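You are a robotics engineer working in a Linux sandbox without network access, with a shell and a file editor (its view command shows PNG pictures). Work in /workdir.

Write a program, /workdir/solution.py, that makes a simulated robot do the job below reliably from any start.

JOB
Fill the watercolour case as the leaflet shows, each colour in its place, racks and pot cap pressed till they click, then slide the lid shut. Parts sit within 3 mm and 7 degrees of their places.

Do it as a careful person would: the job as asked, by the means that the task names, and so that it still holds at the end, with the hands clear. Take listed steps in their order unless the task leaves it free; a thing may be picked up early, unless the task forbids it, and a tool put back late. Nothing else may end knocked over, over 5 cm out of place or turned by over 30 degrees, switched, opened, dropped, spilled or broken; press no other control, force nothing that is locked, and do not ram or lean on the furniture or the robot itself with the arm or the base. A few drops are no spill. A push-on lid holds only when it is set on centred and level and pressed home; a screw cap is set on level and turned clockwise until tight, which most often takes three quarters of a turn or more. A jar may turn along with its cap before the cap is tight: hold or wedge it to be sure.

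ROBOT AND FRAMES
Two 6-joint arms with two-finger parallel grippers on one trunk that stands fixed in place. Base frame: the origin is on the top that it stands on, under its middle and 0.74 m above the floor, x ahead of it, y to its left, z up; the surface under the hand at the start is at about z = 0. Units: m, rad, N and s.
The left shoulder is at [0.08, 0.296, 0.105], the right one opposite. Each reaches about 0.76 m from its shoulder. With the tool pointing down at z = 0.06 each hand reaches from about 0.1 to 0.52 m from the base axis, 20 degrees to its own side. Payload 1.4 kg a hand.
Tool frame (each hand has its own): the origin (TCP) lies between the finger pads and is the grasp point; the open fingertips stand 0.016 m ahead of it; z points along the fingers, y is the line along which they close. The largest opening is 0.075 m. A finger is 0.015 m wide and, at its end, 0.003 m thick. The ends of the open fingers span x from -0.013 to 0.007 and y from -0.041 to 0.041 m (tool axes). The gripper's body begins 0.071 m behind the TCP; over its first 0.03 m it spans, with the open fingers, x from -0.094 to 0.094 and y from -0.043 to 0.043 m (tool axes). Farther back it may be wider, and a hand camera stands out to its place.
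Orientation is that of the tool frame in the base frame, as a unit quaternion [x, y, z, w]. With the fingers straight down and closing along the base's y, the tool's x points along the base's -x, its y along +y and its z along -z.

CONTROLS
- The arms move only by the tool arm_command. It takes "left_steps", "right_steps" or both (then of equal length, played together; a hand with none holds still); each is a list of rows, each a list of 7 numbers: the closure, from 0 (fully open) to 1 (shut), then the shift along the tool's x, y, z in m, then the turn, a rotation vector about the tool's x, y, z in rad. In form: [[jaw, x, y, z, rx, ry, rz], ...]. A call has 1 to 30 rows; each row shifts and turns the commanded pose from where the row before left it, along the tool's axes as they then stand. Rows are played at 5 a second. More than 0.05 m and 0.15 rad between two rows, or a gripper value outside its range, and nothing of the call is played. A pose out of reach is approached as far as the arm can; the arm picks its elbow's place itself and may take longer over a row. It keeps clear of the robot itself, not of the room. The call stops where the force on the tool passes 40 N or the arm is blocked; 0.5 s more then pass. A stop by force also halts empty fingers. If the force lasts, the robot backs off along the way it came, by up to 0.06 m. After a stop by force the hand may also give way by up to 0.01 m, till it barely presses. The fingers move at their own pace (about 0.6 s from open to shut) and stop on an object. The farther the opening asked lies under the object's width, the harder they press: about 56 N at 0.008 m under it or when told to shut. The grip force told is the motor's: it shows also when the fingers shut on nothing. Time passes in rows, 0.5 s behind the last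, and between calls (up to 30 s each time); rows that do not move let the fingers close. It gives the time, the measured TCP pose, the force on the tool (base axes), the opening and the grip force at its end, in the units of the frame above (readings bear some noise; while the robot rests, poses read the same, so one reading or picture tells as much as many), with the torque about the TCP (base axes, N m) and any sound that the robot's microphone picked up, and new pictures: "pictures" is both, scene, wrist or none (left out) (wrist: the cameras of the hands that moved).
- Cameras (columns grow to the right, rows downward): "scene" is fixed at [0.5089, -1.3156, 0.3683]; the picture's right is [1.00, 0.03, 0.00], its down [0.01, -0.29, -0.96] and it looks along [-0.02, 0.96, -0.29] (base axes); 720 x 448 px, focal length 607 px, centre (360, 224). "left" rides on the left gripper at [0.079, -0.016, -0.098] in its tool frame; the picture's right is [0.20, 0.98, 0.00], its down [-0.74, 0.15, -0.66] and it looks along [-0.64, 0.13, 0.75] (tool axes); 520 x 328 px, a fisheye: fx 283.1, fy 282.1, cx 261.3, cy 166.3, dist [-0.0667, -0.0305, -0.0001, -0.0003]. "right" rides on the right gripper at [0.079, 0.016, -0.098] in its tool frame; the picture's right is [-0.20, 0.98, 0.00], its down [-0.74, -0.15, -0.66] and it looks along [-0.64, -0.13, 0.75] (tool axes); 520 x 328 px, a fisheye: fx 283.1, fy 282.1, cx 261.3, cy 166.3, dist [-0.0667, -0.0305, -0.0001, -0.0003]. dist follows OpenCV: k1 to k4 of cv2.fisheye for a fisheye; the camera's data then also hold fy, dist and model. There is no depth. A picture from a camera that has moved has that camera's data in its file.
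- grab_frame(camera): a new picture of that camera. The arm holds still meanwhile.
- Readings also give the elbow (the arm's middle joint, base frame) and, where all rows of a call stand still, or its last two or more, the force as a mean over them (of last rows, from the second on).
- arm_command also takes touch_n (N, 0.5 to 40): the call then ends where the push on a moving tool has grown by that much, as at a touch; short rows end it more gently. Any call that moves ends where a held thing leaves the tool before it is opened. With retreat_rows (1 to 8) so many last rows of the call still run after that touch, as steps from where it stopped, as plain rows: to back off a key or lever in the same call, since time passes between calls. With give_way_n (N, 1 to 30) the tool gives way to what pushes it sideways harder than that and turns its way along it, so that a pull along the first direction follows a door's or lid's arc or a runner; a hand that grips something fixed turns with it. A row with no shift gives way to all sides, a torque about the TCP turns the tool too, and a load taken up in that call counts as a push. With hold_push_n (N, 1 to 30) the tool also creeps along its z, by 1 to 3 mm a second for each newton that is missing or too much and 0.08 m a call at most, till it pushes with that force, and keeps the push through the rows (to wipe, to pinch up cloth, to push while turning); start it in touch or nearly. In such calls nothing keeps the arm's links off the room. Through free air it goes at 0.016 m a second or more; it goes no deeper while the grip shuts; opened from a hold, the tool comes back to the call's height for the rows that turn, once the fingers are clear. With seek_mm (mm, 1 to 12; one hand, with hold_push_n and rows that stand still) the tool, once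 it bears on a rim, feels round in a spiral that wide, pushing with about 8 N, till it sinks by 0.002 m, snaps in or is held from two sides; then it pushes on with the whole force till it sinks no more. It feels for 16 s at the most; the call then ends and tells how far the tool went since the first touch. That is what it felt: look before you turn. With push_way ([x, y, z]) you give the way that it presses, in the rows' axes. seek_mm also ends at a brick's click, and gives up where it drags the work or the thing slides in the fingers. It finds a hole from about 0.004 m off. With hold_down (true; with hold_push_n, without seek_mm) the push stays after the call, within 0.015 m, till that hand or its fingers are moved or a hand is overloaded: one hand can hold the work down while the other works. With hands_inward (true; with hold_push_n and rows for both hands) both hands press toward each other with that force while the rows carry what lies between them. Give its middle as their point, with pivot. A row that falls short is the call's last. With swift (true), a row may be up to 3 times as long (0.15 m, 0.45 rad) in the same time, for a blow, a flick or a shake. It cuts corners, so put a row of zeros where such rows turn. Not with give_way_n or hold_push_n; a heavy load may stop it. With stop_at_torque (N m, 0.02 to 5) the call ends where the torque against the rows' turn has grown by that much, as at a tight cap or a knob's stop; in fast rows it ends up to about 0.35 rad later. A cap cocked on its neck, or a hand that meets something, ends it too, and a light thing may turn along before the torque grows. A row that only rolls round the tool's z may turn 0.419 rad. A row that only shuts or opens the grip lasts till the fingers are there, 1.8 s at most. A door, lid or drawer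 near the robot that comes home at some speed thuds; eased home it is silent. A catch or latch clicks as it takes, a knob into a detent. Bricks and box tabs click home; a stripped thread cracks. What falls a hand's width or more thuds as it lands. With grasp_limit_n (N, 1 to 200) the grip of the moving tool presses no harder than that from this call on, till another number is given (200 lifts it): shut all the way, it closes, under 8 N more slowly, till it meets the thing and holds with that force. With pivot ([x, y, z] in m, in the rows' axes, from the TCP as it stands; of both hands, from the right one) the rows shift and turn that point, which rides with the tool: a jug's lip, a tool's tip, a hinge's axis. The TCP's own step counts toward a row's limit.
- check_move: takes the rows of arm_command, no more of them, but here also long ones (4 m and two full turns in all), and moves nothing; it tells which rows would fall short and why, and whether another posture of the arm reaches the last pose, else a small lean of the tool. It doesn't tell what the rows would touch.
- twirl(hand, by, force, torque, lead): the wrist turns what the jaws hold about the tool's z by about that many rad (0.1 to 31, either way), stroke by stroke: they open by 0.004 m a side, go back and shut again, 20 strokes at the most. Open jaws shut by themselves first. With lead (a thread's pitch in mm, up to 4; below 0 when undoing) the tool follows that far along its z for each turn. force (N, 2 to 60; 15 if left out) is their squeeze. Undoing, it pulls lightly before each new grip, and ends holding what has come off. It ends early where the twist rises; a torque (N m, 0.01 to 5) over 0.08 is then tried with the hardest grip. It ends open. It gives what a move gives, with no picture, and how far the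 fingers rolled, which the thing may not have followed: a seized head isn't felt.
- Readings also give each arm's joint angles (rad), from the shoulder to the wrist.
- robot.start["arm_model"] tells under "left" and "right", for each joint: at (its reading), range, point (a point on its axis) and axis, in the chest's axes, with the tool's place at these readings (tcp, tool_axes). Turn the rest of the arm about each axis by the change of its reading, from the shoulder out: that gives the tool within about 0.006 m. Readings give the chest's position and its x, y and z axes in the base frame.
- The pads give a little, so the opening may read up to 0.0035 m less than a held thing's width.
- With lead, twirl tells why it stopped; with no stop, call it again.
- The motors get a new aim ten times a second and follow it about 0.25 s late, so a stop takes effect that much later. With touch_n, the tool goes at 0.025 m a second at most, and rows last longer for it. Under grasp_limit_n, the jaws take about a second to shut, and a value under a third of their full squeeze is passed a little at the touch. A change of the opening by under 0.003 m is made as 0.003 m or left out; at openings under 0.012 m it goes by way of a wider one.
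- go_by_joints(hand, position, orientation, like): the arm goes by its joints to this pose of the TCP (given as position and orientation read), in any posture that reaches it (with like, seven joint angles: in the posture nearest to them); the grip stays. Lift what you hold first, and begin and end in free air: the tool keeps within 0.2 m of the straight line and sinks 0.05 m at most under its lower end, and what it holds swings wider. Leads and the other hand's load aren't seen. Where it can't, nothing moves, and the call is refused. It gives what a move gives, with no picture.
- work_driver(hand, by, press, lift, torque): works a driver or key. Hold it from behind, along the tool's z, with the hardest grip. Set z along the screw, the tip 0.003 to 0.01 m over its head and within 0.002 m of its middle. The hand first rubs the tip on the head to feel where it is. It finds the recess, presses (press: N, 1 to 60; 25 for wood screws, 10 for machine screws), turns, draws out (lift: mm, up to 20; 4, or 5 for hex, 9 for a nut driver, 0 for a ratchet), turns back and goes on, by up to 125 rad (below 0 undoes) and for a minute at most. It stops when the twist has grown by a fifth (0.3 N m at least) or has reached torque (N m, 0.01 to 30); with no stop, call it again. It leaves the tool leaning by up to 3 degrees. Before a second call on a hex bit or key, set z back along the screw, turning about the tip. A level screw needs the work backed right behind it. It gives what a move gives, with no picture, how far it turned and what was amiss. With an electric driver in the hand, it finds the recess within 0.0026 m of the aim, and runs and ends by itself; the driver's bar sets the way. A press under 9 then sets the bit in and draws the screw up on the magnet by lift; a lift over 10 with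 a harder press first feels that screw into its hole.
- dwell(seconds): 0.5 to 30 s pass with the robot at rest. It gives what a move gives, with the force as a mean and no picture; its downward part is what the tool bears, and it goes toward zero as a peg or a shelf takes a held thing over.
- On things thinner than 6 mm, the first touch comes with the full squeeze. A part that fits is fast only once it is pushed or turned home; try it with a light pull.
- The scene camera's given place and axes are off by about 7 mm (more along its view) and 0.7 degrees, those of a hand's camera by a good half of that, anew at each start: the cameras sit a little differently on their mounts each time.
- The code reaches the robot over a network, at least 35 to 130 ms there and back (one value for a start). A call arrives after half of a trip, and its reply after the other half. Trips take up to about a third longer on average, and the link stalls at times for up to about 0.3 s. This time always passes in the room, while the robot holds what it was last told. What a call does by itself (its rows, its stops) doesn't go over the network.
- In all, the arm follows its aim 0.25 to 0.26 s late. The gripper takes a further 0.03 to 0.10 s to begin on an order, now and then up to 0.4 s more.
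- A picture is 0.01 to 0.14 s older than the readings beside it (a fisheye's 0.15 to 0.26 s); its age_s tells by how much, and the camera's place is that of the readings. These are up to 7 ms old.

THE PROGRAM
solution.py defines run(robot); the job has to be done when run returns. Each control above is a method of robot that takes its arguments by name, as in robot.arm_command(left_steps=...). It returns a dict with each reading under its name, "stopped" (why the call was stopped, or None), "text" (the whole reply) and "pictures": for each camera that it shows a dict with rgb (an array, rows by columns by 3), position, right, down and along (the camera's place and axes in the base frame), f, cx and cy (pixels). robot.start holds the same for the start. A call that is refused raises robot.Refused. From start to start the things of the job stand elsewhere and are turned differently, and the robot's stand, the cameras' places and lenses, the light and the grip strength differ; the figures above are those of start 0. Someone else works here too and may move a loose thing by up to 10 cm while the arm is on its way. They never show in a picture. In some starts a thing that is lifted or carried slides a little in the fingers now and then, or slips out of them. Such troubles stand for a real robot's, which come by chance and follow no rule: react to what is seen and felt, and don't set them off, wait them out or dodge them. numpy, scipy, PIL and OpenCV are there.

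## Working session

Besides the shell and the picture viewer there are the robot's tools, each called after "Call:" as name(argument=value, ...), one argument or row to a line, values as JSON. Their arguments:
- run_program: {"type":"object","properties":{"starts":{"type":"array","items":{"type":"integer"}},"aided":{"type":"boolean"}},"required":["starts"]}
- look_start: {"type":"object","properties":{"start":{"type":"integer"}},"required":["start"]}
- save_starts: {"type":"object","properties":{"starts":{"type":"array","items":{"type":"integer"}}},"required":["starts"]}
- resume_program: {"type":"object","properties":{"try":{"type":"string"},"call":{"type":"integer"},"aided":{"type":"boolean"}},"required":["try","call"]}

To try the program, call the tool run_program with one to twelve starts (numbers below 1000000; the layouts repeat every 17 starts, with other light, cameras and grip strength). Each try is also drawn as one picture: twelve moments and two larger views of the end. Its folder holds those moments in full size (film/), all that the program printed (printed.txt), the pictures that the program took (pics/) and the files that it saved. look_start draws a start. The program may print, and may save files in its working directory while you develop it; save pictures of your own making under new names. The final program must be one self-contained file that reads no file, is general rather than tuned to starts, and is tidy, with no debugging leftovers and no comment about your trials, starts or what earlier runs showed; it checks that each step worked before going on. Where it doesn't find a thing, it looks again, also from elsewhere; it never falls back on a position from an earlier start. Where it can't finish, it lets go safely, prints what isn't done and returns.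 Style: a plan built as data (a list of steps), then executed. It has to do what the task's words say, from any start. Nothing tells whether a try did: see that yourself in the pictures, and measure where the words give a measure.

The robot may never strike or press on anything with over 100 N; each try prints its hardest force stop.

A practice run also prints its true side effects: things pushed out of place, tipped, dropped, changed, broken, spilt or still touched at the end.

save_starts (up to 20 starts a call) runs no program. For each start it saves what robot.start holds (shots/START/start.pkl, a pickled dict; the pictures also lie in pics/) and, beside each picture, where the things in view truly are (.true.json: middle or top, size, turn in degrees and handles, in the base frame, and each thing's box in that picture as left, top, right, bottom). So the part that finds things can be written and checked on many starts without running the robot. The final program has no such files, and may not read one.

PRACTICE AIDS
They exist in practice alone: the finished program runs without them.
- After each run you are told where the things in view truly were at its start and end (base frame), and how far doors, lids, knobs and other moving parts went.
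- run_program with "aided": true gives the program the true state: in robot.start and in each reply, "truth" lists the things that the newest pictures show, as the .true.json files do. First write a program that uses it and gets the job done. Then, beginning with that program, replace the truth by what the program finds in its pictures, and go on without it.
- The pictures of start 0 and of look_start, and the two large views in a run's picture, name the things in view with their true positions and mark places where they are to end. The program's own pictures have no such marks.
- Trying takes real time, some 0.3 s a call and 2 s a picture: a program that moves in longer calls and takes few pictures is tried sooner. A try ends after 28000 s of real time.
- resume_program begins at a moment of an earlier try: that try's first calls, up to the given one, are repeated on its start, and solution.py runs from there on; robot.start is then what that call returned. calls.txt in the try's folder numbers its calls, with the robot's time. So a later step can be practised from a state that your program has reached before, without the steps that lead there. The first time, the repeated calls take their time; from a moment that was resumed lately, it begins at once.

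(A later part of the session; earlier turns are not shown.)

```bash
cd /workdir && cat src/l_worker.py src/m_plan.py
```

```text
# ---------------------------------------------------------------- the steps of the job

NUDGE_HEIGHT = 0.030
# For a part in its seat: the least share of its edges that show, and how far beside and over the seat it may seem, in mm.
SEATED = {"pan": (0.4, 2, 3.2), "rack": (0.65, 1.5, 2.5), "well": (0.75, 1.6, 2.5), "pot": (0.5, 1.6, 2.5),
          "cap": (0.4, 2.2, 4), "brush": (0.3, 5, 8)}


@dataclass
class Step:
    name: str
    action: object          # the Worker's method that does the step
    kind: Kind = None
    way: object = None      # the Worker's method that leads the part in
    seat: tuple = None      # in the case, in mm
    rim: float = 0.0        # how far over the seat the edge lies that the part has to pass, in mm
    colour: str = None

    @property
    def T(self):
        return pose(MM * np.array(self.seat))


def entries(step):
    """The ways to lead a pan into its seat with one corner first, each as poses in the case, and their worth.

    The tilted part comes down beside its place till it touches, sweeps level till its low corner
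    meets the seat's corner, and sinks. The last pose is the one that the corner then has.
    """
    half, dip = step.kind.half, min(step.rim + 0.3, 3.8)
    ways, worths = [], []
    for x, y, offset in zip(*combinations((1, -1), (1, -1), (-7.5, -5, -2.5))):
        corner, side = half * (x, y, 0), unit(np.array([x, y, 0]))
        drop = 0.54 * MM * dip * np.cross(UP, corner / half ** 2)
        stations = ((offset, 22, 1), (offset, 4, 1), (offset, -dip - 2, 1), (2, -dip - 2, 1), (7, -dip - 3.5, 1),
                    (5.5, -dip - 5.5, 1), (1, -dip - 5, 0), (0, -dip, 1))
        ways.append([step.T @ pose(corner + MM * (a * side + (step.rim + z) * UP)) @ rot(lean * drop) @ pose(-corner)
                     for a, z, lean in stations])
        worths.append(-0.0008 * offset)
    return np.array(ways), np.array(worths)


class Worker(Handler):
    def __init__(self, robot):
        super().__init__(robot)
        self.done = {}      # by the name of each step that is done, the part that it seated
        self.due = 0        # how many clicks should have been heard
        self.misfits = []   # the steps whose part seemed to sit well and yet didn't click

    @property
    def clicks(self):
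        return sum(arm.clicks for arm in self.arms)

    def look_over(self, step):
        self.survey()

    def part_for(self, step):
        """The loose part that a step needs; a pan whose paint doesn't show will do till that is seen."""
        for last_look in (False, True):
            parts = [part for part in self.room.parts if part.kind is step.kind and part.seat is None and part.colour in (step.colour, None)]
            if parts:
                return min(parts, key=lambda part: (part.colour != step.colour, norm(part.middle - (self.room.case.T @ step.T)[:3, 3])))
            if last_look:
                raise Trouble(f"the {step.name} was not found")
            self.search()

    def install(self, step):
        """Bring a part to its seat, by way of drags and regrasps where needed."""
        room = self.room
        self.press_home()
        for _ in range(12):
            part, seat, fitters = self.part_for(step), None, self.hands
            if part.colour == step.colour:
                if part.kind is LID_KIND:
                    fitters = self.make_room(room.boards[1].drags > 0 or remoteness(room, self.hands, LID_KIND, part.T) > AWKWARD)
                    if not fitters:
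                        raise Trouble("there is no room for the lid")
                elif step.name not in self.misfits and (seat := self.seat_under(part, step)) is not None:
                    return self.fix(part, seat)
                seat = room.case.T @ step.T
            move = first_move(room, self.hands, part, seat, fitters)
            if (move is None or move.cost - 2.5 * part.kind.round > AWKWARD) and self.bring_nearer(part):
                continue
            if move is None:
                room.phantoms.append((part.kind, part.middle))
                room.parts.remove(part)
                raise Trouble(f"the {step.name} is out of reach")
            note("==", step.name, move.arm.name, move.last, "cost %.1f r %.2f" % (move.cost, norm(part.middle - move.arm.root * (1, 1, 0))),
                 "tilt %.0f>%.0f" % (tilt_of(move.start @ move.grasp.T @ DOWN) / DEG, tilt_of(move.end @ move.grasp.shut @ DOWN) / DEG),
                 "w %.0f c %.1f" % (move.grasp.width / MM, move.grasp.cost))
            if not self.approach(part, move):
                continue
            self.take(part, move)
            if move.last:
                return self.insert(move.arm, step, inv(seat) @ move.end)
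            if move.grasp.by_rim:
                self.put_away(move.arm)
            else:
                self.put(part, move)
        raise Trouble(f"the {step.name} could not be brought home")

    def seat_under(self, part, step):
        """Of a step's equal seats, the one that a part is seen to sit in already; None if it lies elsewhere."""
        found = inv(self.room.case.T) @ part.T
        seat = min(step.T @ part.kind.symmetry, key=lambda seat: norm(between(seat, found)[3:]))
        off = between(seat, found)
        near = norm(off[:3]) < 0.008 and norm(off[3:]) < 0.5
        return seat if near and self.confirm(self.viewer(part.middle), part, seat, []) else None

    def fix(self, part, seat):
        part.seat = seat
        self.room.put_case(self.room.case.T)
        self.due += part.kind in CLICKING_KINDS
        return part

    def insert(self, arm, step, equal):
        """Lead a held part into its seat, turned by one of its symmetries."""
        room, part = self.room, arm.held
        step.way(self, arm, step, equal, self.go(arm, hover(room.case.T @ step.T @ equal @ inv(arm.hold))))
        views = [self.draw_back(arm)]
        if part.kind is LID_KIND:
            return part
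        if self.confirm(arm, part, step.T @ equal, views):
            return self.fix(part, step.T @ equal)
        room.parts.remove(part)
        raise Trouble(f"the {step.name} is not to be seen in its seat")

    def confirm(self, arm, part, seat, views):
        """Look from more and more sides till a part is seen to sit in a seat; False if it isn't."""
        for _ in range(4 - len(views)):
            views += filter(None, [self.look_round(arm, part.middle, views)])
            if len(views) > 1 and self.sits(part.kind, seat, self.aligned(views)):
                return True
        return False

    def sits(self, kind, seat, views):
        """Whether aligned views show a part in a seat: from each side its top must seem to lie where it should."""
        wanted, (least, beside, over) = self.room.case.T @ seat, SEATED[kind.name]
        rows, shifts, scores = [np.diag([0.3, 0.3, 0.1])], [np.zeros(3)], []
        for view in views:
            found = fit(view, kind.upper_wire, wanted, (0.003, 0.003, 0.0002, 0.005, 0.005, 0.03), (10, 7, 4, 3, 2),
                        paint_at(view, kind, wanted), hidden=self.room.behind_walls)
            if found.count >= 12:
                ray = apply(wanted, kind.middle + kind.half * UP) - view.eye
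                rows.append(found.score * np.c_[np.eye(2), -ray[:2] / ray[2]])
                shifts.append(found.score * (found.T - wanted)[:2, 3])
                scores.append(found.score)
        off = np.linalg.lstsq(np.vstack(rows), np.concatenate(shifts), rcond=None)[0] / MM
        note("SITS", kind.name, np.round(scores, 2).tolist(), off, truth(kind.name, apply(seat, kind.middle) / MM))
        return len(scores) > 0 and np.mean(scores) > least and norm(off[:2]) < beside and off[2] < over

    def seated_off(self, arm, step, equal, case):
        """By a picture, the nudge from a seat to the held part."""
        view = self.room.look(arm)
        self.spot_held(arm, view)
        with suppress(Trouble):
            case = self.spot_case(view, 0.003)
        off = between(np.eye(4), inv(case @ step.T) @ view.tool @ arm.hold @ inv(equal))
        note("OFF", off, arm.force, truth(step.kind.name, np.array(step.seat) + step.kind.middle / MM))
        return off

    def corner_in(self, arm, step, equal, view):
        """Draw a rack's low corner over the floor till it catches in the corner of its shallow recess, and lay the rack flat."""
        y = -np.sign(step.seat[1])
        for attempt, x in enumerate((1, -1) * 3):
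            self.spot_held(arm, view)
            case = self.spot_case(view)
            seat, corner = case @ step.T, step.kind.half * (x, y, 0)

            def lead(station, lean, *forces, **options):
                """Bring the corner to a station, in mm toward the recess's corner, with forces that way."""
                T = pose(corner + MM * np.multiply(station, (x, y, 1))) @ rot(lean * DEG * np.array([-8 * y, 4 * x, 0])) @ pose(-corner)
                arm.glide(seat @ T @ equal @ inv(arm.hold), point=apply(arm.hold @ inv(equal), corner),
                          forces=np.multiply(forces or [NO_FORCE], (x, y, 1)) @ seat[:3, :3].T, **options)

            lead((-5, -7, 24), 1, still=0)
            lead((-5, -7, 6), 1, still=0)
            lead((-5, -7, 0), 1, NO_FORCE, (0, 0, -1), pace=0.003)
            lead((1, -6, 0), 1, (0.85, 0, -1), pace=0.002, still=0)
            lead((1, 1, 0), 1, (0.85, 0.85, -1), pace=0.002)
            lead((0.5, 0.5, 0), 0, (0.25, 0.25, -1.4), pace=0.004, still=2)
            if np.abs(self.seated_off(arm, step, equal, case)[:2]).max() < 0.0013 + 0.0004 * attempt:
                return self.let_go(arm, arm.grasp.width + 0.011)
            view = self.draw_back(arm)
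        raise Trouble(f"the {step.name} would not go in")

    def tilt_in(self, arm, step, equal, view):
        """Lead a pan into its cell with one corner first."""
        room, part, tried = self.room, arm.held, np.zeros(12)
        for attempt in range(4):
            self.spot_held(arm, view)
            case = self.spot_case(view)
            ways, worths = entries(step)
            ways = case @ ways @ equal @ inv(arm.hold)
            load = np.c_[apply(arm.hold, part.kind.rim), np.zeros(len(part.kind.rim))]
            boxes = [box for box in room.boxes([part]) if (box[0][2, 3] + MM * box[2][2]) > MM * (step.seat[2] + step.rim + 1.5)]
            q = inverse(arm.root, ways)
            gaps = [room.clearance(arm, q[:, [0, 1, 2, -1]], arm.gap, None, boxes).min(1) + 0.002,
                    room.low_gap(placed(ways[:, :3], load), boxes).min(1) - 0.0015]
            gaps = np.where(arm.slack(q).min(1) > 0.01, np.min(gaps, 0), -1)
            best = (np.minimum(gaps, 0.004) + 0.1 * gaps + worths - 0.0015 * tried).argmax()
            note("ways", best, "%.1f" % (gaps[best] / MM))
            if gaps[best] < -0.002:
                break
            way = ways[best, :-1]
            tried[best - best % 3:][:3] += 1
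            arm.glide(*way[:2], still=0)
            arm.glide(way[2], pace=0.006)
            arm.glide(*shift(z=between(way[2], arm.tool)[2] + 0.0003) @ way[3:5], pace=0.005)
            arm.glide(*way[5:], pace=0.008, still=2)
            off = self.seated_off(arm, step, equal, case)
            if norm(off[:2]) < 0.002 and off[2] < 0.004 + 0.001 * attempt:
                return self.let_go(arm, arm.grasp.width + 0.011)
            view = self.draw_back(arm)
        raise Trouble(f"the {step.name} would not go in")

    def nudge_in(self, arm, step, equal, view):
        """Set a round part down a little beside its seat, where it tips in, and sweep it home with one finger."""
        room, opening = self.room, arm.grasp.width + 0.008
        self.spot_held(arm, view)
        case = self.spot_case(view)
        tool = case @ step.T @ equal @ arm.grasp.shut
        bottom = tool @ arm.hold
        lowest = np.r_[bottom[:2, 3], apply(bottom, step.kind.rim)[:, 2].min()]
        down = pose(apply(case @ step.T, MM * step.rim * UP) - lowest) @ tool
        level_with = shift(z=apply(case, NUDGE_HEIGHT * UP)[2] - apply(down, TIP)[:, 2].min()) @ down
        past = 0.0105 if step.kind is WELL_KIND else 0.0085
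        sweeps = np.array([[pose(a * sign * tool[:3, 1]) @ T for a, T in ((-0.003, down), (-0.003, level_with), (past, level_with))]
                           for sign in (1, -1)])
        boxes = room.boxes([arm.held] + [part for part in room.parts if part.kind is POT_KIND and step.kind is CAP_KIND])
        gaps = room.clearance(arm, inverse(arm.root, sweeps), opening, None, boxes).min(1)
        note("sweeps", gaps / MM)
        down, start, end = sweeps[gaps.argmax()]
        arm.glide(*(pose(MM * (z * UP + x * case[:3, 0])) @ down for x, z in ((-4, 32), (-3, 20), (0, 8), (0, -3))), pace=0.008, still=2)
        note("down", between(down, arm.tool), truth(step.kind.name, np.array(step.seat) + step.kind.middle / MM))
        self.let_go(arm, opening)
        note("open", truth(step.kind.name, np.array(step.seat) + step.kind.middle / MM))
        arm.glide(start, end, shift(z=0.003) @ level_with, pace=0.005)

    def lay_in(self, arm, step, equal, view):
        """Lower the brush past the end wall, line it up in its forks, push it up to that wall and lay it down."""
        forks = MM * np.array([[-69, 0, 0], [68, 0, 0]])
        self.spot_held(arm, view)
        seat = self.spot_case(view) @ step.T

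        def tools(*stations):
            return [seat @ shift(MM * x, 0, MM * z) @ equal @ inv(arm.hold) for x, z in stations]

        arm.glide(*tools((10, 33), (10, 15)), still=2)
        for attempt in range(8):
            seat = self.spot_case(self.room.look(arm)) @ step.T
            arm.glide(*tools((6, 12), (3, 7), (0, 3)), pace=0.006, still=2)
            off = apply(inv(seat) @ arm.tool @ arm.hold @ inv(equal), forks) - forks
            note("lay", off.ravel() / MM, truth("brush", step.seat), arm.force)
            if np.abs(off[:, 1]).max() < 0.0015 + 0.0002 * attempt:
                break
            arm.glide(shift(z=0.01) @ arm.tool, still=2)
        else:
            raise Trouble("the brush would not line up with its forks")
        arm.glide(*tools((-12, 3), (-11, 0)), pace=0.006)
        self.let_go(arm, arm.grasp.width + 0.008)

    def press(self, part):
        """Press on a seated part with the shut fingers, harder and harder, till it clicks."""
        room, options, clicks = self.room, [], self.clicks
        point = apply(part.T, MM * np.array([CELL_PITCH / 2 * (part.kind is RACK_KIND), 0, 0]))
        point[2] = room.support(point[None], 0.004)[0]
        for arm in self.hands:
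            tools = pose(point) @ rot_z(heading(point - arm.root)) @ SLANTS
            tools = tools @ pose(-fingertip(tools))
            costs = tool_costs(room, arm, shift(z=0.003) @ tools, 0, room.furniture())
            options.append((costs.min() + 0.5 * (arm is not self.busy), arm, inv(room.case.T) @ tools[costs.argmin()]))
        _, arm, touch = min(options, key=lambda option: option[0])
        arm.opening = 0
        touch = self.spot_case(self.go(arm, hover(room.case.T @ touch))) @ touch
        arm.glide(hover(touch, 0.012), shift(z=-0.001) @ touch)
        for force in (6, 12, 17, 22, 28):
            if self.clicks <= clicks:
                arm.push(-force * UP, pace=0.01, still=2)
                note("press", force, between(touch, arm.tool), arm.force, arm.reply.get("heard"))
        arm.push(NO_FORCE, pace=0.01)
        arm.glide(hover(touch), still=2)
        note("PRESSED", truth(part.kind.name, apply(part.seat, part.kind.middle) / MM))

    def press_home(self):
        """Press the racks and the cap, the nearest first, while a click is due; False if it doesn't come."""
        parts = [part for part in self.room.parts if part.kind in CLICKING_KINDS and part.seat is not None]
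        for part in sorted(parts, key=lambda part: norm(part.middle - self.busy.tool[:3, 3])):
            if self.clicks < self.due:
                self.press(part)
        heard, self.due = self.clicks >= self.due, min(self.clicks, self.due)
        return heard

    def click(self, step):
        """Press the part that was put in last; without a click it has to be put in anew."""
        if not self.press_home():
            name, part = self.done.popitem()
            part.seat = None
            self.misfits.append(name)
            raise Trouble("there was no click")

    def thread_in(self, arm, step, equal, view):
        """Feel one corner of the lid into its groove, swing the other in after it, and slide the lid half way."""
        room, lid = self.room, arm.held

        def tool_at(*station):
            return case @ lid_at(*station) @ inv(hold)

        def lead(*stations, forces=(NO_FORCE,), **options):
            """Lead the lid through stations with forces in the case's axes; gives where its corner is, as lid_at counts."""
            arm.glide(*(tool_at(*station) for station in stations), point=apply(hold, LID_CORNER), forces=forces @ case[:3, :3].T, **options)
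            corner = apply(inv(case) @ arm.tool @ hold, LID_CORNER) / MM - GROOVE[0] * UP
            note("lead", np.array(stations[-1][:3]), corner, truth("lid"), arm.force)
            return corner

        for _ in range(4):
            self.spot_held(arm, view)
            case, hold = room.case.T, arm.hold @ inv(equal)
            arm.glide(hover(tool_at(20)), pace=0.025, still=2)
            case = self.spot_case(room.look(arm))
            lead((116, LID[1], 22), pace=0.025, still=0)
            on_walls = lead((116, LID[1], 2, 0, 0, -2), forces=(NO_FORCE, -UP), pace=0.008, still=2)
            case = case @ shift(z=MM * (on_walls[2] + GROOVE[0] - CASE_HEIGHT))
            lead((116, LID[1], 18), (140, 56, 18, 8, 1))
            beside, bias = np.array([117, 60, 4.5, 8, 0.5]), np.zeros(5)
            for _ in range(4):
                miss = beside[:3] - lead(beside + bias + (4, -6, 6, 0, 0), beside + bias, pace=0.006)
                if np.abs(miss).max() < 1.2:
                    break
                bias[:3] += miss
            lead(bias + (117, 65, 4.5, 8, 0.5), forces=(NO_FORCE, (0, 1.5, 0)), pace=0.003)
            lead(bias + (117, 66, -2, 8, 0.5), forces=((0, 1.5, 0), (0, 1.5, -1.2)), pace=0.001)
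            lead(bias + (117, 69, 0, 3, 0.5), forces=((0, 1.5, -1),), pace=0.002)
            lead(bias + (114, 69, 0, 0, 0.3), forces=((0, 1, -0.5),), pace=0.001)
            x, y, z = lead(bias + (104, 69, 0, -1, 0.3), forces=((0, 1, -0.5),), pace=0.001)
            if x < 112 and abs(z) < 3:
                stations = [(ahead, y - 1, z + 0.5) for ahead in range(80, -41, -20)]
                able = arm.slack(inverse(arm.root, np.array([hover(tool_at(*station)) for station in stations]))) > 0.03
                x, y, z = lead(*stations[:max(1, np.cumprod(able).sum())], pace=0.01)
                rise = lead((x, y, z + 8), pace=0.004, still=2)[2] - lead((x, y, z - 2), pace=0.004, still=2)[2]
                note("RISE %.1f" % rise)
                if rise < 5:
                    lid.seat = lid_at(x) @ equal
                    return self.let_go(arm, arm.grasp.opening)
            lead((140, y - 2, z + 1), pace=0.008)
            view = self.draw_back(arm)
        raise Trouble("the lid would not enter its grooves")

    def shut(self, step):
        """Slide the lid along its grooves till a picture shows it home."""
        room = self.room
        lid = next(part for part in room.parts if part.kind is LID_KIND)
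        for _ in range(5):
            room.put_case(room.case.T)
            view = self.look_round(self.busy, lid.middle, []) or room.look(self.busy)
            seen = inv(self.spot_case(view)) @ self.spot(lid, view)
            short = seen[0, 3] - LID_SHUT[0, 3]
            note("LID", between(LID_SHUT, seen), truth("lid"))
            if abs(seen[1, 3]) > 0.005:
                raise Trouble("the lid is not in its grooves")
            lid.seat = shift(short) @ LID_SHUT @ rot_z(np.round(yaw_of(seen) / np.pi) * np.pi)
            if short < 0.0015:
                return lid
            room.put_case(room.case.T)
            path = shift(-np.linspace(0, short + 0.008, 3 + int(short / 0.012))) @ lid.seat
            end = inv(room.case.T) @ self.slide(lid, room.case.T @ path, 1.5)
            lid.seat[0, 3] = max(end[0, 3], LID_SHUT[0, 3])
            self.busy.glide(hover(self.busy.tool, 0.015), hover(self.busy.tool))
        raise Trouble("the lid would not shut")

    def tidy(self, step):
        """Slide the lid's board back to where it stood, if it was drawn up."""
        board = self.room.boards[1]
        while board.drags and np.abs(between(board.T, self.home) / (0.022, 0.022, 1, 1, 1, 0.25)).max() > 1:
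            if board.drags > 9:
                raise Trouble("the board could not be put back")
            self.move_board(board, slide(board.T, self.home))

    def rest(self, step):
        for arm in sorted(self.hands, key=lambda arm: arm is not self.busy):
            self.room.travel(arm, self.room.parked(arm))

    def give_up(self):
        """Put down what is held, if need be on what lies under it, and take the hands away."""
        with suppress(Exception):
            self.recover(everywhere=False)
        for arm in self.hands:
            if arm.held is not None:
                points = apply(arm.tool @ arm.hold, arm.held.kind.rim)
                with suppress(Exception):
                    arm.glide(shift(z=(self.room.support(points, 0) - points[:, 2]).max()) @ arm.tool, still=2)
                with suppress(Exception):
                    self.let_go(arm, arm.grasp.opening)
                    self.draw_back(arm)
        with suppress(Exception):
            self.rest(None)


# ---------------------------------------------------------------- the job, in the leaflet's order

PLAN = [
    Step("look over the bench", Worker.look_over),
    Step("warm rack", Worker.install, RACK_KIND, Worker.corner_in, (*RACK_SEATS[0], 11), 2),
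    Step("click the warm rack", Worker.click),
    Step("cool rack", Worker.install, RACK_KIND, Worker.corner_in, (*RACK_SEATS[1], 11), 2),
    Step("click the cool rack", Worker.click),
    *(Step(f"{colour} pan", Worker.install, PAN_KIND, Worker.tilt_in,
           (RACK_SEATS[k // 5][0] + CELL_PITCH * (k % 5 - 2), RACK_SEATS[k // 5][1], 14), 7, colour)
      for k, colour in enumerate(PAINTS)),
    Step("inner well", Worker.install, WELL_KIND, Worker.nudge_in, (*WELL_SEATS[0], 12.4), 6),
    Step("outer well", Worker.install, WELL_KIND, Worker.nudge_in, (*WELL_SEATS[1], 12.4), 6),
    Step("pot", Worker.install, POT_KIND, Worker.nudge_in, (*POT_SEAT, 12.4), 6),
    Step("pot cap", Worker.install, CAP_KIND, Worker.nudge_in, (*POT_SEAT, 29.4), 7),
    Step("click the pot cap", Worker.click),
    Step("brush", Worker.install, BRUSH_KIND, Worker.lay_in, (-41.3, 0, 31), 4),
    Step("lid", Worker.install, LID_KIND, Worker.thread_in, (CASE_LENGTH + LID[0], 0, CASE_HEIGHT)),
    Step("shut the lid", Worker.shut),
    Step("put the board back", Worker.tidy),
    Step("take the hands away", Worker.rest),
]
TRIES = 12


def work(worker):
    """Do the first step that isn't done, over and over, till none is left or one has failed too often."""
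    failures, troubled = Counter(), False
    while (steps := [step for step in PLAN if step.name not in worker.done]) and failures[steps[0].name] < TRIES:
        step = steps[0]
        try:
            if troubled:
                worker.recover(everywhere=failures[step.name] % 3 == 2)
            note("STEP", step.name, None if troubled else checkpoint(worker, "s%d" % PLAN.index(step)))
            worker.done[step.name], troubled = step.action(worker, step), False
        except Exception as trouble:
            note("EXC", "" if isinstance(trouble, Trouble) else traceback.format_exc(limit=-3))
            print(f"{step.name}: {trouble}")
            note("TROUBLE", step.name, trouble, checkpoint(worker, "t%d" % sum(failures.values())))
            failures[step.name] += 1
            troubled = True
    return steps


def run(robot):
    worker = Worker(robot)
    left = work(worker)
    if left:
        worker.give_up()
    print("Not done: " + ", ".join(step.name for step in left) if left else "The case is filled and shut.")
```

```bash
cd /workdir && cat src/f_parts.py src/i_find.py && grep -n "JOINT_LOW\|JOINT_HIGH\|MAST_BALLS\|class Trouble\|FOOT" src/a_geometry.py src/b_vision.py src/c_scene.py && cat dev.py | head -80
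```

```text
# ---------------------------------------------------------------- the parts and how to find them

# Tones on a scale on which the table has TABLE_TONE.
TABLE_TONE = 12
PAINTS = {"yellow": (17.3, 16, 8.1), "orange": (17.1, 12.1, 7.2), "red": (14.7, 8.2, 8.4), "pink": (17.1, 13, 15),
          "purple": (11.5, 8.9, 13.2), "blue": (8, 9.8, 15.4), "teal": (7.8, 13.8, 14.5), "green": (8.6, 13.1, 8.3),
          "brown": (11.4, 9.4, 8.1), "black": (8.6, 8.5, 8.5)}
TOP_TONES = {"pan": (15.5, 15.3, 15.5), "rack": (13.9, 13.8, 14.1), "well": (13.2, 13.1, 13.2), "pot": (11.9, 12, 12.3),
             "cap": (7.5, 9.6, 13.8), "brush": (13, 8.3, 8.5)}


def unlike(tone, colour):
    """The squared distance of a tone from a colour, in units of what shade, which deepens it, and glare do to it."""
    seen, wanted = np.log(tone), np.log(colour)
    light = seen.mean(-1) - wanted.mean()
    hue = wanted - wanted.mean()
    off = seen - wanted - light[..., None]
    deeper = off @ unit(hue)
    return (((light + 0.05) / np.where(light < -0.05, 0.2, 0.14)) ** 2 + (norm(off) ** 2 - deeper ** 2) / 0.03 ** 2
            + ((deeper + 0.6 * norm(hue) * light) / (0.025 + 0.2 * norm(hue))) ** 2)


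def match_paints(parts):
    """All different paints for the loose pans whose paint was seen, and how unlike these are in all."""
    pans = [part for part in parts if part.paints and part.seat is None]
    names = [name for name in PAINTS if not any(part.colour == name for part in parts if part.seat is not None)]
    costs = np.reshape([np.minimum(unlike(pan.paints, PAINTS[name]), 60).mean() for pan in pans for name in names], (len(pans), len(names)))
    rows, columns = linear_sum_assignment(costs)
    return {pans[row]: names[column] for row, column in zip(rows, columns)}, costs[rows, columns].sum()


def upright(x, y, z):
    return (-x, -y, 0), (x, y, z)


class Kind:
    """A sort of part: its wire, its boxes in mm, the turns that leave it the same and the ways it can lie."""

    def __init__(self, name, count, wire, boxes, symmetry, turns=(), patch=None, propped=0, weight=0.0, outline=None, warmth=0):
        self.name, self.count, self.wire, self.boxes, self.symmetry = name, count, wire, boxes, symmetry
        self.patch = patch          # where its paint shows, in mm: half length, half width, height
        self.propped = propped      # how high over the board it is laid out
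        self.weight = weight        # in N, where it matters
        self.outline, self.warmth = outline, warmth     # a large thing's wire against the table, and the sign of its colour
        self.round = len(symmetry) > 2 and symmetry[1, 2, 2] == 1
        low, high = MM * np.array(boxes[0])
        self.middle, self.half = (low + high) / 2, (high - low) / 2
        self.corners = MM * np.vstack([box_corners(*box) for box in boxes])
        self.surface = np.c_[(*combinations(*(np.linspace(a, b, np.clip(int((b - a) / 0.001), 2, 45)) for a, b in zip(low, high))),)]
        self.surface = self.surface[box_distance(self.surface, low, high) > -1e-6]
        if self.round:
            self.surface = self.surface[norm(self.surface[:, :2]) <= high[0]]
        self.rim = np.vstack([ring(high[0] / MM, z, ANY) if self.round else loop(rectangle(*high[:2] / MM, z), ANY, 5)
                              for z in (low[2] / MM, high[2] / MM)])[:, :3]
        self.rests = [shift(z=-apply(turn @ pose(-self.middle), self.corners)[:, 2].min()) @ turn @ pose(-self.middle)
                      for turn in (np.eye(4), *turns)]
        radius = self.half.min()
        centres = combinations(*(np.linspace(a + radius, b - radius, 1 + int(np.ceil((b - a - 2 * radius) / 0.03 - 1e-6)))
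                                 for a, b in zip(low, high)))
        self.balls = np.c_[(*centres, np.full(len(centres[0]), radius))]

    def upper_wire(self, eye, up=UP):
        """The wire without the low edges of a tall part, which a seat may hide."""
        wire = self.wire(eye, up)
        return wire[wire[:, 2] > self.middle[2] + 0.002] if self.half[2] > 0.006 and up[2] > 0.7 else wire


HALF_TURN, ALL_ROUND = np.array([0, np.pi]), np.arange(24) * 15 * DEG
ON_SIDE, ON_END, OVER = rot_y(np.pi / 2), rot_x(np.pi / 2), rot_y(np.pi)
PAN_KIND = Kind("pan", 10, pan_wire, [upright(10, 15, 14)], rot_z(HALF_TURN), (ON_SIDE, ON_END, OVER), (6, 10, 13))
RACK_KIND = Kind("rack", 2, rack_wire, [upright(*RACK)], rot_z(HALF_TURN))
WELL_KIND = Kind("well", 2, well_wire, [upright(16, 16, 17)], rot_z(ALL_ROUND), (ON_SIDE,))
POT_KIND = Kind("pot", 1, pot_wire, [upright(19, 19, 24)], rot_z(ALL_ROUND), (ON_SIDE,))
CAP_KIND = Kind("cap", 1, cap_wire, [upright(CAP[0], *CAP)], rot_z(ALL_ROUND), (), (11, 11, 10))
BRUSH_KIND = Kind("brush", 1, brush_wire, [((-80, -4.5, -4.5), (80, 4.5, 4.5))], rot_x(ALL_ROUND), (), (35, 1, 3), 7.5)
LID_KIND = Kind("lid", 1, lid_wire, [upright(*LID), upright(*HANDLE)], rot_z(HALF_TURN), propped=7, weight=1.8)
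CASE_KIND = Kind("case", 1, case_wire, [upright(CASE_LENGTH, CASE_WIDTH, CASE_HEIGHT)], rot_z([0]), outline=case_outline, warmth=1)
BOARD_KIND = Kind("board", 2, board_wire, [upright(*BOARD_SIZE, BOARD_HEIGHT)], rot_z([0]), outline=board_outline, warmth=-1)
LARGE_KINDS, CLICKING_KINDS = (LID_KIND, CASE_KIND, BOARD_KIND), (RACK_KIND, CAP_KIND)
KINDS = (LID_KIND, RACK_KIND, BRUSH_KIND, CAP_KIND, WELL_KIND, POT_KIND, PAN_KIND)


@dataclass(eq=False)
class Part:
    kind: Kind
    T: np.ndarray
    score: float = 0.0
    tone: np.ndarray = None     # of its upper face, when it was found
    paints: list = field(default_factory=list)      # the tones that a pan's paint was seen in
    colour: str = None          # of that paint
    seat: np.ndarray = None     # its pose in the case, once it is there
    drags: int = 0              # how often it has been dragged

    @property
    def middle(self):
        return apply(self.T, self.kind.middle)

    def covers(self, other, margin=0.0):
        """Whether the middle of another thing lies within this one's outline."""
        return box_distance(apply(inv(self.T), other.middle)[:2], -self.kind.half[:2], self.kind.half[:2]) < margin

    def overlaps(self, other):
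        if abs(self.middle[2] - other.middle[2]) > sum(np.abs(part.T[2, :3]) @ part.kind.half for part in (self, other)) / 2:
            return False
        return any(box_distance(apply(inv(a.T), b.middle) - a.kind.middle, -a.kind.half, a.kind.half) < 0.9 * b.kind.half[:2].min()
                   for a, b in ((self, other), (other, self)))


def paint_at(view, kind, T):
    """The tone of a part's paint if it lies at T, or None where that doesn't show."""
    if kind.patch is None:
        return None
    if kind is not BRUSH_KIND and apply(inv(T), view.eye)[2] < MM * kind.patch[2] + 0.2 * norm(view.eye - T[:3, 3]):
        return None
    x, y = combinations(np.linspace(-1, 1, 5), np.linspace(-1, 1, 5))
    pixels = view.project(apply(T, MM * np.c_[x, y, 1 + 0 * x] * kind.patch))
    shown = view.sees(pixels)
    return np.median(sample(view.tone, pixels[shown]), 0) if shown.sum() > 5 else None


class Mosaic:
    """Several views merged into a plan of the edges that lie at a height over the ground."""
    STEP, WAYS = 0.0015, 12

    def __init__(self, views, ground, low, high, height):
        x, y = np.meshgrid(*(np.arange(a, b, self.STEP) for a, b in zip(low, high)))
        self.points = np.dstack([x, y, ground(np.dstack([x, y, 0 * x]), 0.01) + height])
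        edges, self.seen = np.zeros(x.shape + (2,), np.float32), np.zeros(x.shape, np.float32)
        for view in views:
            rows, columns = np.nonzero(worth(view, self.points[::8, ::8]) > 0.01)
            if len(rows) == 0:
                continue
            window = tuple(slice(max(0, 8 * i.min() - 8), 8 * i.max() + 8) for i in (rows, columns))
            weight = cv2.erode(np.float32(worth(view, self.points[window])), np.ones((3, 3)))
            plan = sample(view.tone, view.project(self.points[window]))
            gx, gy = (cv2.Sobel(plan, cv2.CV_32F, *order, scale=1 / 8) for order in ((1, 0), (0, 1)))
            tensor = np.dstack([(gx * gx - gy * gy).mean(2), 2 * (gx * gy).mean(2), (gx * gx + gy * gy).mean(2)])
            tensor = cv2.GaussianBlur(tensor, (0, 0), 0.9)
            edges[window] += tensor[..., :2] * (weight / (tensor[..., 2] + 0.16 ** 2))[..., None]
            self.seen[window] += weight
        edges /= self.seen[..., None] + 0.01
        angles = 2 * np.pi * np.arange(self.WAYS) / self.WAYS
        self.maps = [np.pad(edges @ np.float32([-np.cos(a), -np.sin(a)]), 100) for a in angles]

    def peaks(self, wire, period):
        """The level poses that best fit a wire seen from above, the best first."""
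        wire = wire[np.linspace(0, len(wire) - 1, min(len(wire), 56)).astype(int)]
        height, width = self.seen.shape
        best, turn = np.full((height, width), -1, np.float32), np.zeros((height, width))
        for yaw in np.arange(0, period + 1e-6, np.clip(0.003 / norm(wire[:, :2]).max(), 0.035, 0.17)):
            spots = np.round(apply(rot_z(yaw), wire[:, :3]) / self.STEP).astype(int) + 100
            ways = np.round((np.arctan2(wire[:, 4], wire[:, 3]) + yaw) * self.WAYS / np.pi).astype(int) % self.WAYS
            total = np.zeros((height, width), np.float32)
            for (u, v, _), way in zip(spots, ways):
                total += self.maps[way][v:v + height, u:u + width]
            turn[total > best] = yaw
            np.maximum(best, total, out=best)
        best /= len(wire)
        rows, columns = np.nonzero((best == cv2.dilate(best, np.ones((9, 9)))) & (best > 0.17))
        found = sorted(zip(best[rows, columns], rows, columns), reverse=True)[:80]
        return [pose(self.points[r, c]) @ rot_z(turn[r, c]) for _, r, c in found]


# ---------------------------------------------------------------- finding the parts

VIEW_NOISE = np.diag([0.001, 0.001, 0.0004, 0.004, 0.004, 0.01]) ** 2
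PLAN_HEIGHTS = MM * np.array([11, 15.5, 22, 30])


def top_tone(view, kind, T):
    """The tone of the middle of a part's upper face, on the scale of the ground round it; None if hidden."""
    top = np.abs(T[2, :3]) > 0.7
    spots = np.c_[(*combinations(*([np.sign(T[2, k])] if top[k] else np.linspace(-0.55, 0.55, 5) for k in range(3))),)]
    middle = kind.middle - (0.02, 0, 0) * np.array(kind is BRUSH_KIND)
    face = view.project(apply(T, middle + spots * kind.half))
    ground = view.project(apply(T, middle) * (1, 1, 0) + ring(38, 0, ANY)[:, :3])
    face, ground = (sample(view.tone, pixels)[view.sees(pixels)] for pixels in (face, ground))
    return TABLE_TONE * np.median(face, 0) / np.median(ground.max(1)) if len(face) > 8 < len(ground) else None


def depth_noise(view, kind, T):
    """One picture tells a small part's distance only roughly."""
    ray = np.r_[unit(apply(T, kind.middle) - view.eye), 0, 0, 0]
    return np.outer(ray, ray) * (0.00003 / kind.half.max()) ** 2


def examine(kind, T, views, spread, wire=None, noise=VIEW_NOISE, **options):
    """A part as fitted near T in several views, scored by how well they bear it out."""
    doubt, scores, weights, tones = np.diag(np.square(spread)), [], [], []
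    for view in views:
        error = noise + depth_noise(view, kind, T) * (wire is not None)
        found = fit(view, wire or kind.wire, T, doubt + error, (9, 6, 4, 2.5), paint_at(view, kind, T), **options)
        share = found.count / len((wire or kind.wire)(apply(inv(T), view.eye), T[2, :3]))
        if share < 0.3:
            continue
        scores.append(found.score)
        weights.append(share ** 2 * (0.05 + worth(view, apply(T, kind.middle))))
        tones.append(top_tone(view, kind, found.T))
        if found.score > 0.3:
            T = nudge(T, doubt @ np.linalg.solve(doubt + error, between(T, found.T)))
            doubt = np.linalg.inv(np.linalg.inv(doubt) + np.linalg.solve(np.eye(6) + found.info @ error, found.info))
    tones = [tone for tone in tones if tone is not None]
    return Part(kind, T, np.dot(scores, weights) / (sum(weights) + 0.02), np.median(tones, 0) if tones else None)


def best_views(views, kind, T, count=3):
    corners = apply(T, np.vstack([kind.corners[:8], kind.middle]))
    worths = [worth(view, corners).mean() * view.sees(view.project(corners)).mean() ** 2 for view in views]
    return [views[k] for k in np.argsort(worths)[::-1][:count] if worths[k] > 0.15 * max(worths)]


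def resting_part(room, kind, T, views):
    """The part that lies at about the level pose T, flat or leaning on an edge."""
    guesses = [room.settled(kind, T, grow) for grow in (0.002, -0.002)]
    views, parts = best_views(views, kind, guesses[0]), []
    for guess in guesses[:1 + (norm(between(*guesses)[3:]) > 0.05)]:
        spread = (0.003, 0.003, 0.0003, 0.008, 0.008, min(0.1, 0.003 / kind.half.max()))
        if kind is LID_KIND or norm(between(T, guess)[3:]) > 0.03:
            spread = np.maximum(spread, (0, 0, 0.0015, 0.04, 0.04, 0))
        parts.append(examine(kind, guess, views, spread))
    return parts[-1] if parts[-1].score > parts[0].score + 0.04 else parts[0]


def merit(room, part):
    """A part's score, less for a wrong colour, as of a pan whose paint another one has."""
    if part.kind is LID_KIND:
        return part.score
    if part.tone is None:
        return part.score - 0.15
    strange = unlike(part.tone, TOP_TONES[part.kind.name])
    if part.kind is PAN_KIND and part.T[2, 2] > 0.7:
        part.paints = [part.tone]
        strange = match_paints(room.parts + [part])[1] - match_paints(room.parts)[1]
    return part.score - 0.02 * max(0, strange - 4)


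def candidates(room, views, kind, rest, plan_at):
    """Level poses at which a part may lie one way up, the likeliest first."""
    if kind is BRUSH_KIND:
        return [T @ rot_z(end) @ shift(-MM * (BRUSH_BUTT + BRUSH_NECK) / 2) @ rest
                for T in red_streaks(views, room.bench) for end in HALF_TURN]
    wire = kind.wire(apply(inv(rest), 9 * UP), rest[2, :3])
    wire = np.c_[apply(rest, wire[:, :3]), wire[:, 3:6] @ rest[:3, :3].T]
    plan = plan_at(PLAN_HEIGHTS[np.abs(PLAN_HEIGHTS - np.median(wire[:, 2]) - MM * kind.propped).argmin()])
    standing = abs(rest[2, 2]) > 0.9
    return [level(T) @ rot_z(end) @ rest for T in plan.peaks(wire, 0 if kind.round and standing else np.pi)
            for end in HALF_TURN[:2 - standing]]


def parts_in_case(room, kind, rest, views, plans):
    """The parts that may have fallen into the case and lie there about one way up."""
    parts = []
    for floor, plan_at in plans.items() if views else ():
        places = [T for T in candidates(room, views, kind, rest, plan_at) if room.case.covers(Part(kind, T)) and room.vacant(Part(kind, T))]
        for T in places[:5]:
            parts.append(examine(kind, shift(z=floor) @ T, views, (0.003, 0.003, 0.004, 0.25, 0.25, 0.15), hidden=room.behind_walls))
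    return parts


def find_parts(room, views, points, case_views=(), least=0.45):
    """Add to the room's parts those missing ones that the views show among the points, or in the case."""
    hulls = [apply(room.case.T, CASE_KIND.corners), apply(room.leaflet, MM * leaflet_corners())]
    views = [view.without(hulls) for view in views]

    def plans(views, ground, points):
        return cache(lambda height: Mosaic(views, ground, points[:, :2].min(0), points[:, :2].max(0), height))

    def belief(part):
        """A part's merit, less if it lies in an unlikely way or where a close look has found none."""
        ups = np.abs(part.T[2, :3]) > 0.7
        unlikely = 0 if part.T[2, 2] > 0.7 or part.kind is BRUSH_KIND else 0.08 if ups[0] or part.kind.round else 0.15
        misses = sum(kind is part.kind and norm(place - part.middle) < 0.012 for kind, place in room.phantoms)
        return merit(room, part) - unlikely - 0.07 * min(misses, 2)

    plan_at = plans(views, room.ground, points)
    floors = {z: plans(case_views, lambda points, soft, z=z: z + 0 * points[..., 0], hulls[0]) for z in MM * np.array([FLOOR + 1, 21, 28, 36])}
    for kind in KINDS:
        found = []
        for rest in kind.rests if room.missing(kind) else ():
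            places = [T for T in candidates(room, views, kind, rest, plan_at) if room.vacant(Part(kind, T))]
            found += [resting_part(room, kind, T, views) for T in places[:2 * room.missing(kind) + 8]]
            found += parts_in_case(room, kind, rest, case_views, floors)
            for part in sorted(found, key=belief, reverse=True):
                if room.missing(kind) and belief(part) > (least if rest is kind.rests[-1] else 0.56) and room.vacant(part):
                    room.parts.append(replace(part, score=belief(part)))
            if not room.missing(kind):
                break
    room.name_paints()
src/a_geometry.py:26:class Trouble(Exception):
src/a_geometry.py:168:JOINT_LOW = np.array([-2.58, -1.53, 0.25, -1.535, -1.53, -2.055])
src/a_geometry.py:169:JOINT_HIGH = np.array([2.58, 2.05, 3.05, 1.535, 1.53, 2.055])
src/a_geometry.py:231:MAST_BALLS = np.array([[0, 0, 0.01, 0.056], [0, 0, 0.04, 0.057], [0, 0, 0.08, 0.041]]
src/a_geometry.py:233:FOOT = MM * np.array([39, 103, 59])     # the box round an arm's foot that the controller keeps the hand out of


# ================================================================ development harness
import pickle, io, glob as _glob, traceback, time as _time
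np.set_printoptions(precision=1, suppress=True, linewidth=200)
QUIET = False
class Spy:
    def __init__(s, robot, count=0):
        s.robot, s.count, s.log, s.start, s.Refused, s.views = robot, count, [], robot.start, robot.Refused, []
    def __getattr__(s, name):
        def call(**k):
            s.count += 1
            r = getattr(s.robot, name)(**k)
            s.log.append((s.count, name, {a: b for a, b in k.items() if 'steps' not in a}, {a: b for a, b in r.items() if a != 'pictures'}))
            extra = [l for l in r['text'].split('\n') if not l.startswith(('left_', 'right_', 'chest', 'clock')) and 'joints allow' not in l]
            if name != 'grab_frame' and extra: note('  >>', ' | '.join(extra)[:300])
            return r
        return call
SPY = None
LINES = []
def note(*items):
    def show(x):
        if isinstance(x, np.ndarray) and x.shape == (6,): return '[%.1f %.1f %.1f | %.1f %.1f %.1f]' % (*(x[:3] / MM), *(x[3:] / DEG))
        return str(x)
    line = ' '.join([str(SPY.count if SPY else '')] + [show(x) for x in items])
    LINES.append(line)
    if not QUIET: print(line)
def _shared():
    out = {n: v for n, v in globals().items() if isinstance(v, (type, Kind, type(note))) and getattr(v, '__module__', None) == note.__module__}
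    out['SPY'] = SPY
    return out
def dump(obj, path):
    names = {id(v): n for n, v in _shared().items() if v is not None}
    class P(pickle.Pickler):
        def persistent_id(s, o): return names.get(id(o))
    with open(path, 'wb') as f: P(f).dump(obj)
def undump(path):
    class U(pickle.Unpickler):
        def persistent_load(s, n): return globals()[n]
    with open(path, 'rb') as f: return U(f).load()
def checkpoint(w, name):
    dump((SPY.count, w), f'ck_{name}.pkl'); flush(); return name + ' %ds' % (_time.time() - T0)
T0 = _time.time()
def flush():
    open('notes.txt', 'w').write('\n'.join(LINES) + '\n')
_look = Room.look
def _spied_look(room, arm):
    v = _look(room, arm)
    if SPY is not None and room.case is not None:
        SPY.views.append(dict(call=SPY.count, rgb=cv2.imencode('.jpg', v.rgb, [1, 97, cv2.IMWRITE_JPEG_SAMPLING_FACTOR, cv2.IMWRITE_JPEG_SAMPLING_FACTOR_444])[1], T=v.T, tool=v.tool, gap=v.gap, arm=arm.name, blocked=np.packbits(v.blocked), gain=v.gain, focal=v.focal, centre=v.centre, dist=v.dist,
                              case=room.case.T, parts=[(p.kind.name, p.T, p.colour) for p in room.parts], hold=arm.hold, held=arm.held and arm.held.kind.name))
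    return v
Room.look = _spied_look
Arm.force = property(lambda arm: np.array(arm.reply[arm.name + '_contact_force']))
_follow = Arm.follow
LAGS = []
def _spied_follow(arm, path, pace=0.04, still=1, forces=(0 * UP,), **k):
    q0 = arm.q
    _follow(arm, path, pace, still, forces, **k)
    if len(path): LAGS.append(dict(call=SPY.count, arm=arm.name, q0=q0, path=np.array(path), pace=pace, still=still, force=np.array(forces[-1]), aim=arm.aim, motor=arm.motor, q=arm.q, droop=arm.droop(arm.q), z=arm.tool[2, 3], friction=arm.friction(arm.q), rub=arm.rub))
Arm.follow = _spied_follow
_final_run = run
def run(robot):
    global SPY
    SPY = Spy(robot)
    try:
        if RESUME:
            SPY.count, w = undump(_glob.glob('/workdir/runs/%s*/ck_%s.pkl' % RESUME)[0])
        else:
            w = Worker(SPY)
        experiment(w)
    except Exception:
        print(" | ".join(l.strip() for l in traceback.format_exc(limit=-4).split("\n")[1:] if "~" not in l and "^" not in l)[-600:])
    finally:
        pickle.dump(dict(log=SPY.log, views=SPY.views, lags=LAGS), open('log.pkl', 'wb')); open('notes.txt', 'w').write('\n'.join(LINES) + '\n')
def pick(w, name, colour=None, k=0):
    return [p for p in w.room.parts if p.kind.name == name and (colour is None or p.colour == colour)][k]
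def truth(name, near=None):
    """the true place of a thing in the case's frame (mm), from the latest reply that lists both"""
    L = [e[3]['truth'] for e in SPY.log if e[3].get('truth')]
```

```bash
cd /workdir && sed -n '/^JOINT_LOW/,$p' src/a_geometry.py; cat t118.py; W=220 ./tr.sh 063_start73 3 | head -40
```

```text
JOINT_LOW = np.array([-2.58, -1.53, 0.25, -1.535, -1.53, -2.055])
JOINT_HIGH = np.array([2.58, 2.05, 3.05, 1.535, 1.53, 2.055])
JOINT_AXES = (2, 1, 1, 1, 0, 2)


def links(root, q):
    """The frames that the six joints turn, and the tool's."""
    q = np.moveaxis(q, -1, 0)
    base = pose(root) @ rot_z(q[0])
    shoulder = base @ shift(SHOULDER) @ rot_y(q[1])
    elbow = shoulder @ shift(z=UPPER_ARM) @ rot_y(q[2] - np.pi / 2)
    pitch = elbow @ shift(FOREARM[0], 0, FOREARM[1]) @ rot_y(q[3] - np.pi / 2)
    centre = pitch @ shift(z=-WRIST) @ rot_x(q[4])
    roll = centre @ rot_z(q[5])
    return base, shoulder, elbow, pitch, centre, roll, roll @ DOWN @ pose(TOOL)


def forward(root, q):
    return links(root, q)[-1]


def inverse(root, T):
    """Joint angles for a tool pose; not a number where it is too far away."""
    centre = apply(T, -TOOL) - root
    yaw = heading(centre)
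    M = rot_z(-yaw) @ T @ DOWN
    pitch = np.arctan2(M[..., 0, 2], M[..., 2, 2])
    r = norm(centre[..., :2]) - SHOULDER + WRIST * np.sin(pitch)
    z = centre[..., 2] + WRIST * np.cos(pitch)
    fore = np.hypot(*FOREARM)
    cosine = (r * r + z * z - UPPER_ARM ** 2 - fore ** 2) / (2 * UPPER_ARM * fore)
    bend = np.where(np.abs(cosine) <= 1, np.arccos(np.clip(cosine, -1, 1)), np.nan)
    shoulder = np.arctan2(r, z) - np.arctan2(fore * np.sin(bend), UPPER_ARM + fore * cosine)
    elbow = bend + np.arctan2(FOREARM[1], FOREARM[0])
    return np.stack([yaw, shoulder, elbow, pitch - shoulder - elbow + np.pi,
                     -np.arcsin(np.clip(M[..., 1, 2], -1, 1)), np.arctan2(M[..., 1, 0], M[..., 1, 1])], -1)


def twists(frames, axes, point):
    """As columns, the nudges of a point that turns about an axis of each frame give."""
    return np.array([[*np.cross(F[:3, axis], point - F[:3, 3]), *F[:3, axis]] for F, axis in zip(frames, axes)]).T


def jacobian(root, q, point):
    return twists(links(root, q), JOINT_AXES, point)


# The robot as balls (x, y, z, radius). The hand's are in the tool frame, a finger's y from its pad.
FINGER_BALLS = MM * np.array([[x, y, z, radius] for xs, y, z, radius in (
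    ((4.5, -5), 1.3, 14, 2), ((4.5, -3.5, -11.5), 2, 6, 2.5), ((4, -7, -18), 2.5, -2, 3), ((3, -11, -24.6), 3.5, -11, 4),
    ((2, -14, -30.7), 5.5, -21, 6), ((0, -19, -37.8), 8, -32, 8), ((-3, -24, -45.3), 11, -45, 11), ((-3, -65), 12, -60, 12),
    ((-83,), 12, -66, 11)) for x in xs])
BODY_BALLS = MM * np.array(
    [[x, y, -80, 12] for x in (0, -28, -56, -83) for y in (-33, 0, 33)]
    + [[-44, 0, z, 36] for z in (-112, -140, -170)] + [[x, 0, -108, 10] for x in (5, 30, 55)])
CAMERA_BALL = MM * np.array([87, 0, -107, 21])
HAND_OUTLINE = MM * np.array([[0, 0, -20, 55], [-45, 0, -80, 65], [-44, 0, -150, 42], [20, 0, -95, 50], [85, 0, -107, 40]])
UPPER_BALLS = np.array([[0, 0, z, 0.04 if z else 0.048] for z in np.linspace(0, UPPER_ARM, 7)]
                       + [[0, y, UPPER_ARM, 0.04] for y in (-0.03, 0.03)])
FORE_BALLS = np.array([[x, 0, FOREARM[1], 0.038] for x in np.linspace(0.03, FOREARM[0], 6)]
                      + [[FOREARM[0], y, FOREARM[1], 0.038] for y in (-0.03, 0.03)])
MOTOR_BALLS = np.array([[0.035, 0, -WRIST, 0.038], [0.072, 0, -WRIST, 0.04]])
PILLAR_BALLS = np.array([[0, 0, -0.09, 0.038], [0, 0, -0.06, 0.038]])
MAST_BALLS = np.array([[0, 0, 0.01, 0.056], [0, 0, 0.04, 0.057], [0, 0, 0.08, 0.041]]
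                      + [[0.004 - 0.31 * s, 0, 0.07 + 0.95 * s, 0.027] for s in np.arange(0.03, 0.75, 0.035)])
FOOT = MM * np.array([39, 103, 59])     # the box round an arm's foot that the controller keeps the hand out of


def hand_balls(side, gap):
    camera = CAMERA_BALL + (0, -0.018 * side, 0, 0)
    return np.vstack([(FINGER_BALLS + (0, gap / 2, 0, 0)) * (1, s, 1, 1) for s in (1, -1)]
                     + [BODY_BALLS, camera])


def arm_balls(root, q):
    """Balls round the pillar and upper arm, balls round the forearm and wrist, and the tool pose."""
    base, shoulder, elbow, pitch, _, _, tool = links(root, q)
    upper = np.concatenate([placed(base, PILLAR_BALLS), placed(shoulder, UPPER_BALLS)], -2)
    return upper, np.concatenate([placed(elbow, FORE_BALLS), placed(pitch, MOTOR_BALLS)], -2), tool

from vw import *
r=sys.argv[1];V,L=views_of(r)
for e in L:
    if int(sys.argv[2])<=e[0]<=int(sys.argv[3]) and 'right_position' in e[3] and e[1]!='grab_frame':
        d=e[3];print(e[0],e[1][:3],'L',np.round(d['left_position'],2),np.round(np.delete(d['left_joint angles'],2),2),'R',np.round(d['right_position'],2),np.round(np.delete(d['right_joint angles'],2),2))
48 == warm rack right True cost 0.0 r 0.34 tilt 2>0 w 37 c 0.0
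51   >> right hand out of reach, row 12 (row 12: the arm would meet the other arm; short by 0.004 m and 0.035 rad)
51 TROUBLE warm rack it fell short t0 114s
67 search 7 views; found [('rack', (0.85)), ('rack', (0.78)), ('blue', (0.67)), ('pink', (0.66)), ('yellow', (0.59)), ('green', (0.59))] 18
69   >> the left forearm leant on something, up to 4 N
69 TROUBLE warm rack it fell short t1 136s
--
255 press 22 [-4.4 -0.8 -0.2 | -0.0 1.0 -0.4] [ 0.9  0.7 25.4] None
256 press 28 [-5.5 -0.6 -2.3 | 0.1 1.4 -0.4] [ 0.9  0.1 29.8] None
258 PRESSED 
258 TROUBLE click the cool rack there was no click t2 386s
--
491 held ['0.30', '0.34', '0.35'] 44 [-0.3 -0.2 0.2 | 0.3 0.2 -0.4] gap 19.1
493 put [-2.7 -2.5 4.3 | -0.9 0.4 0.2]
497 spot pan teal ['0.36'] [1.3 -2.2 -0.3 | 0.0 0.0 0.2] tilt 0
497 TROUBLE teal pan the pan is not where it was t3 605s
513   >> the right forearm leant on something, up to 5 N
513 TROUBLE teal pan it fell short t4 620s
--
611 gap 29.3 52.7 [-0.2  0.6 -0.4]
615 held ['0.61', '0.61', '0.60'] 62 [-0.5 0.2 -0.1 | -0.3 0.5 0.5] gap 29.3
615 ways 0 -2.2
615 TROUBLE teal pan the teal pan would not go in t5 809s
--
667 gap 29.3 52.5 [ 0.2 -0.5 -0.2]
671 held ['0.22', '0.44', '0.66'] 62 [-5.5 -0.1 1.3 | 0.4 0.6 -1.8] gap 29.3
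671 ways 0 -2.1
671 TROUBLE teal pan the teal pan would not go in t6 903s
```

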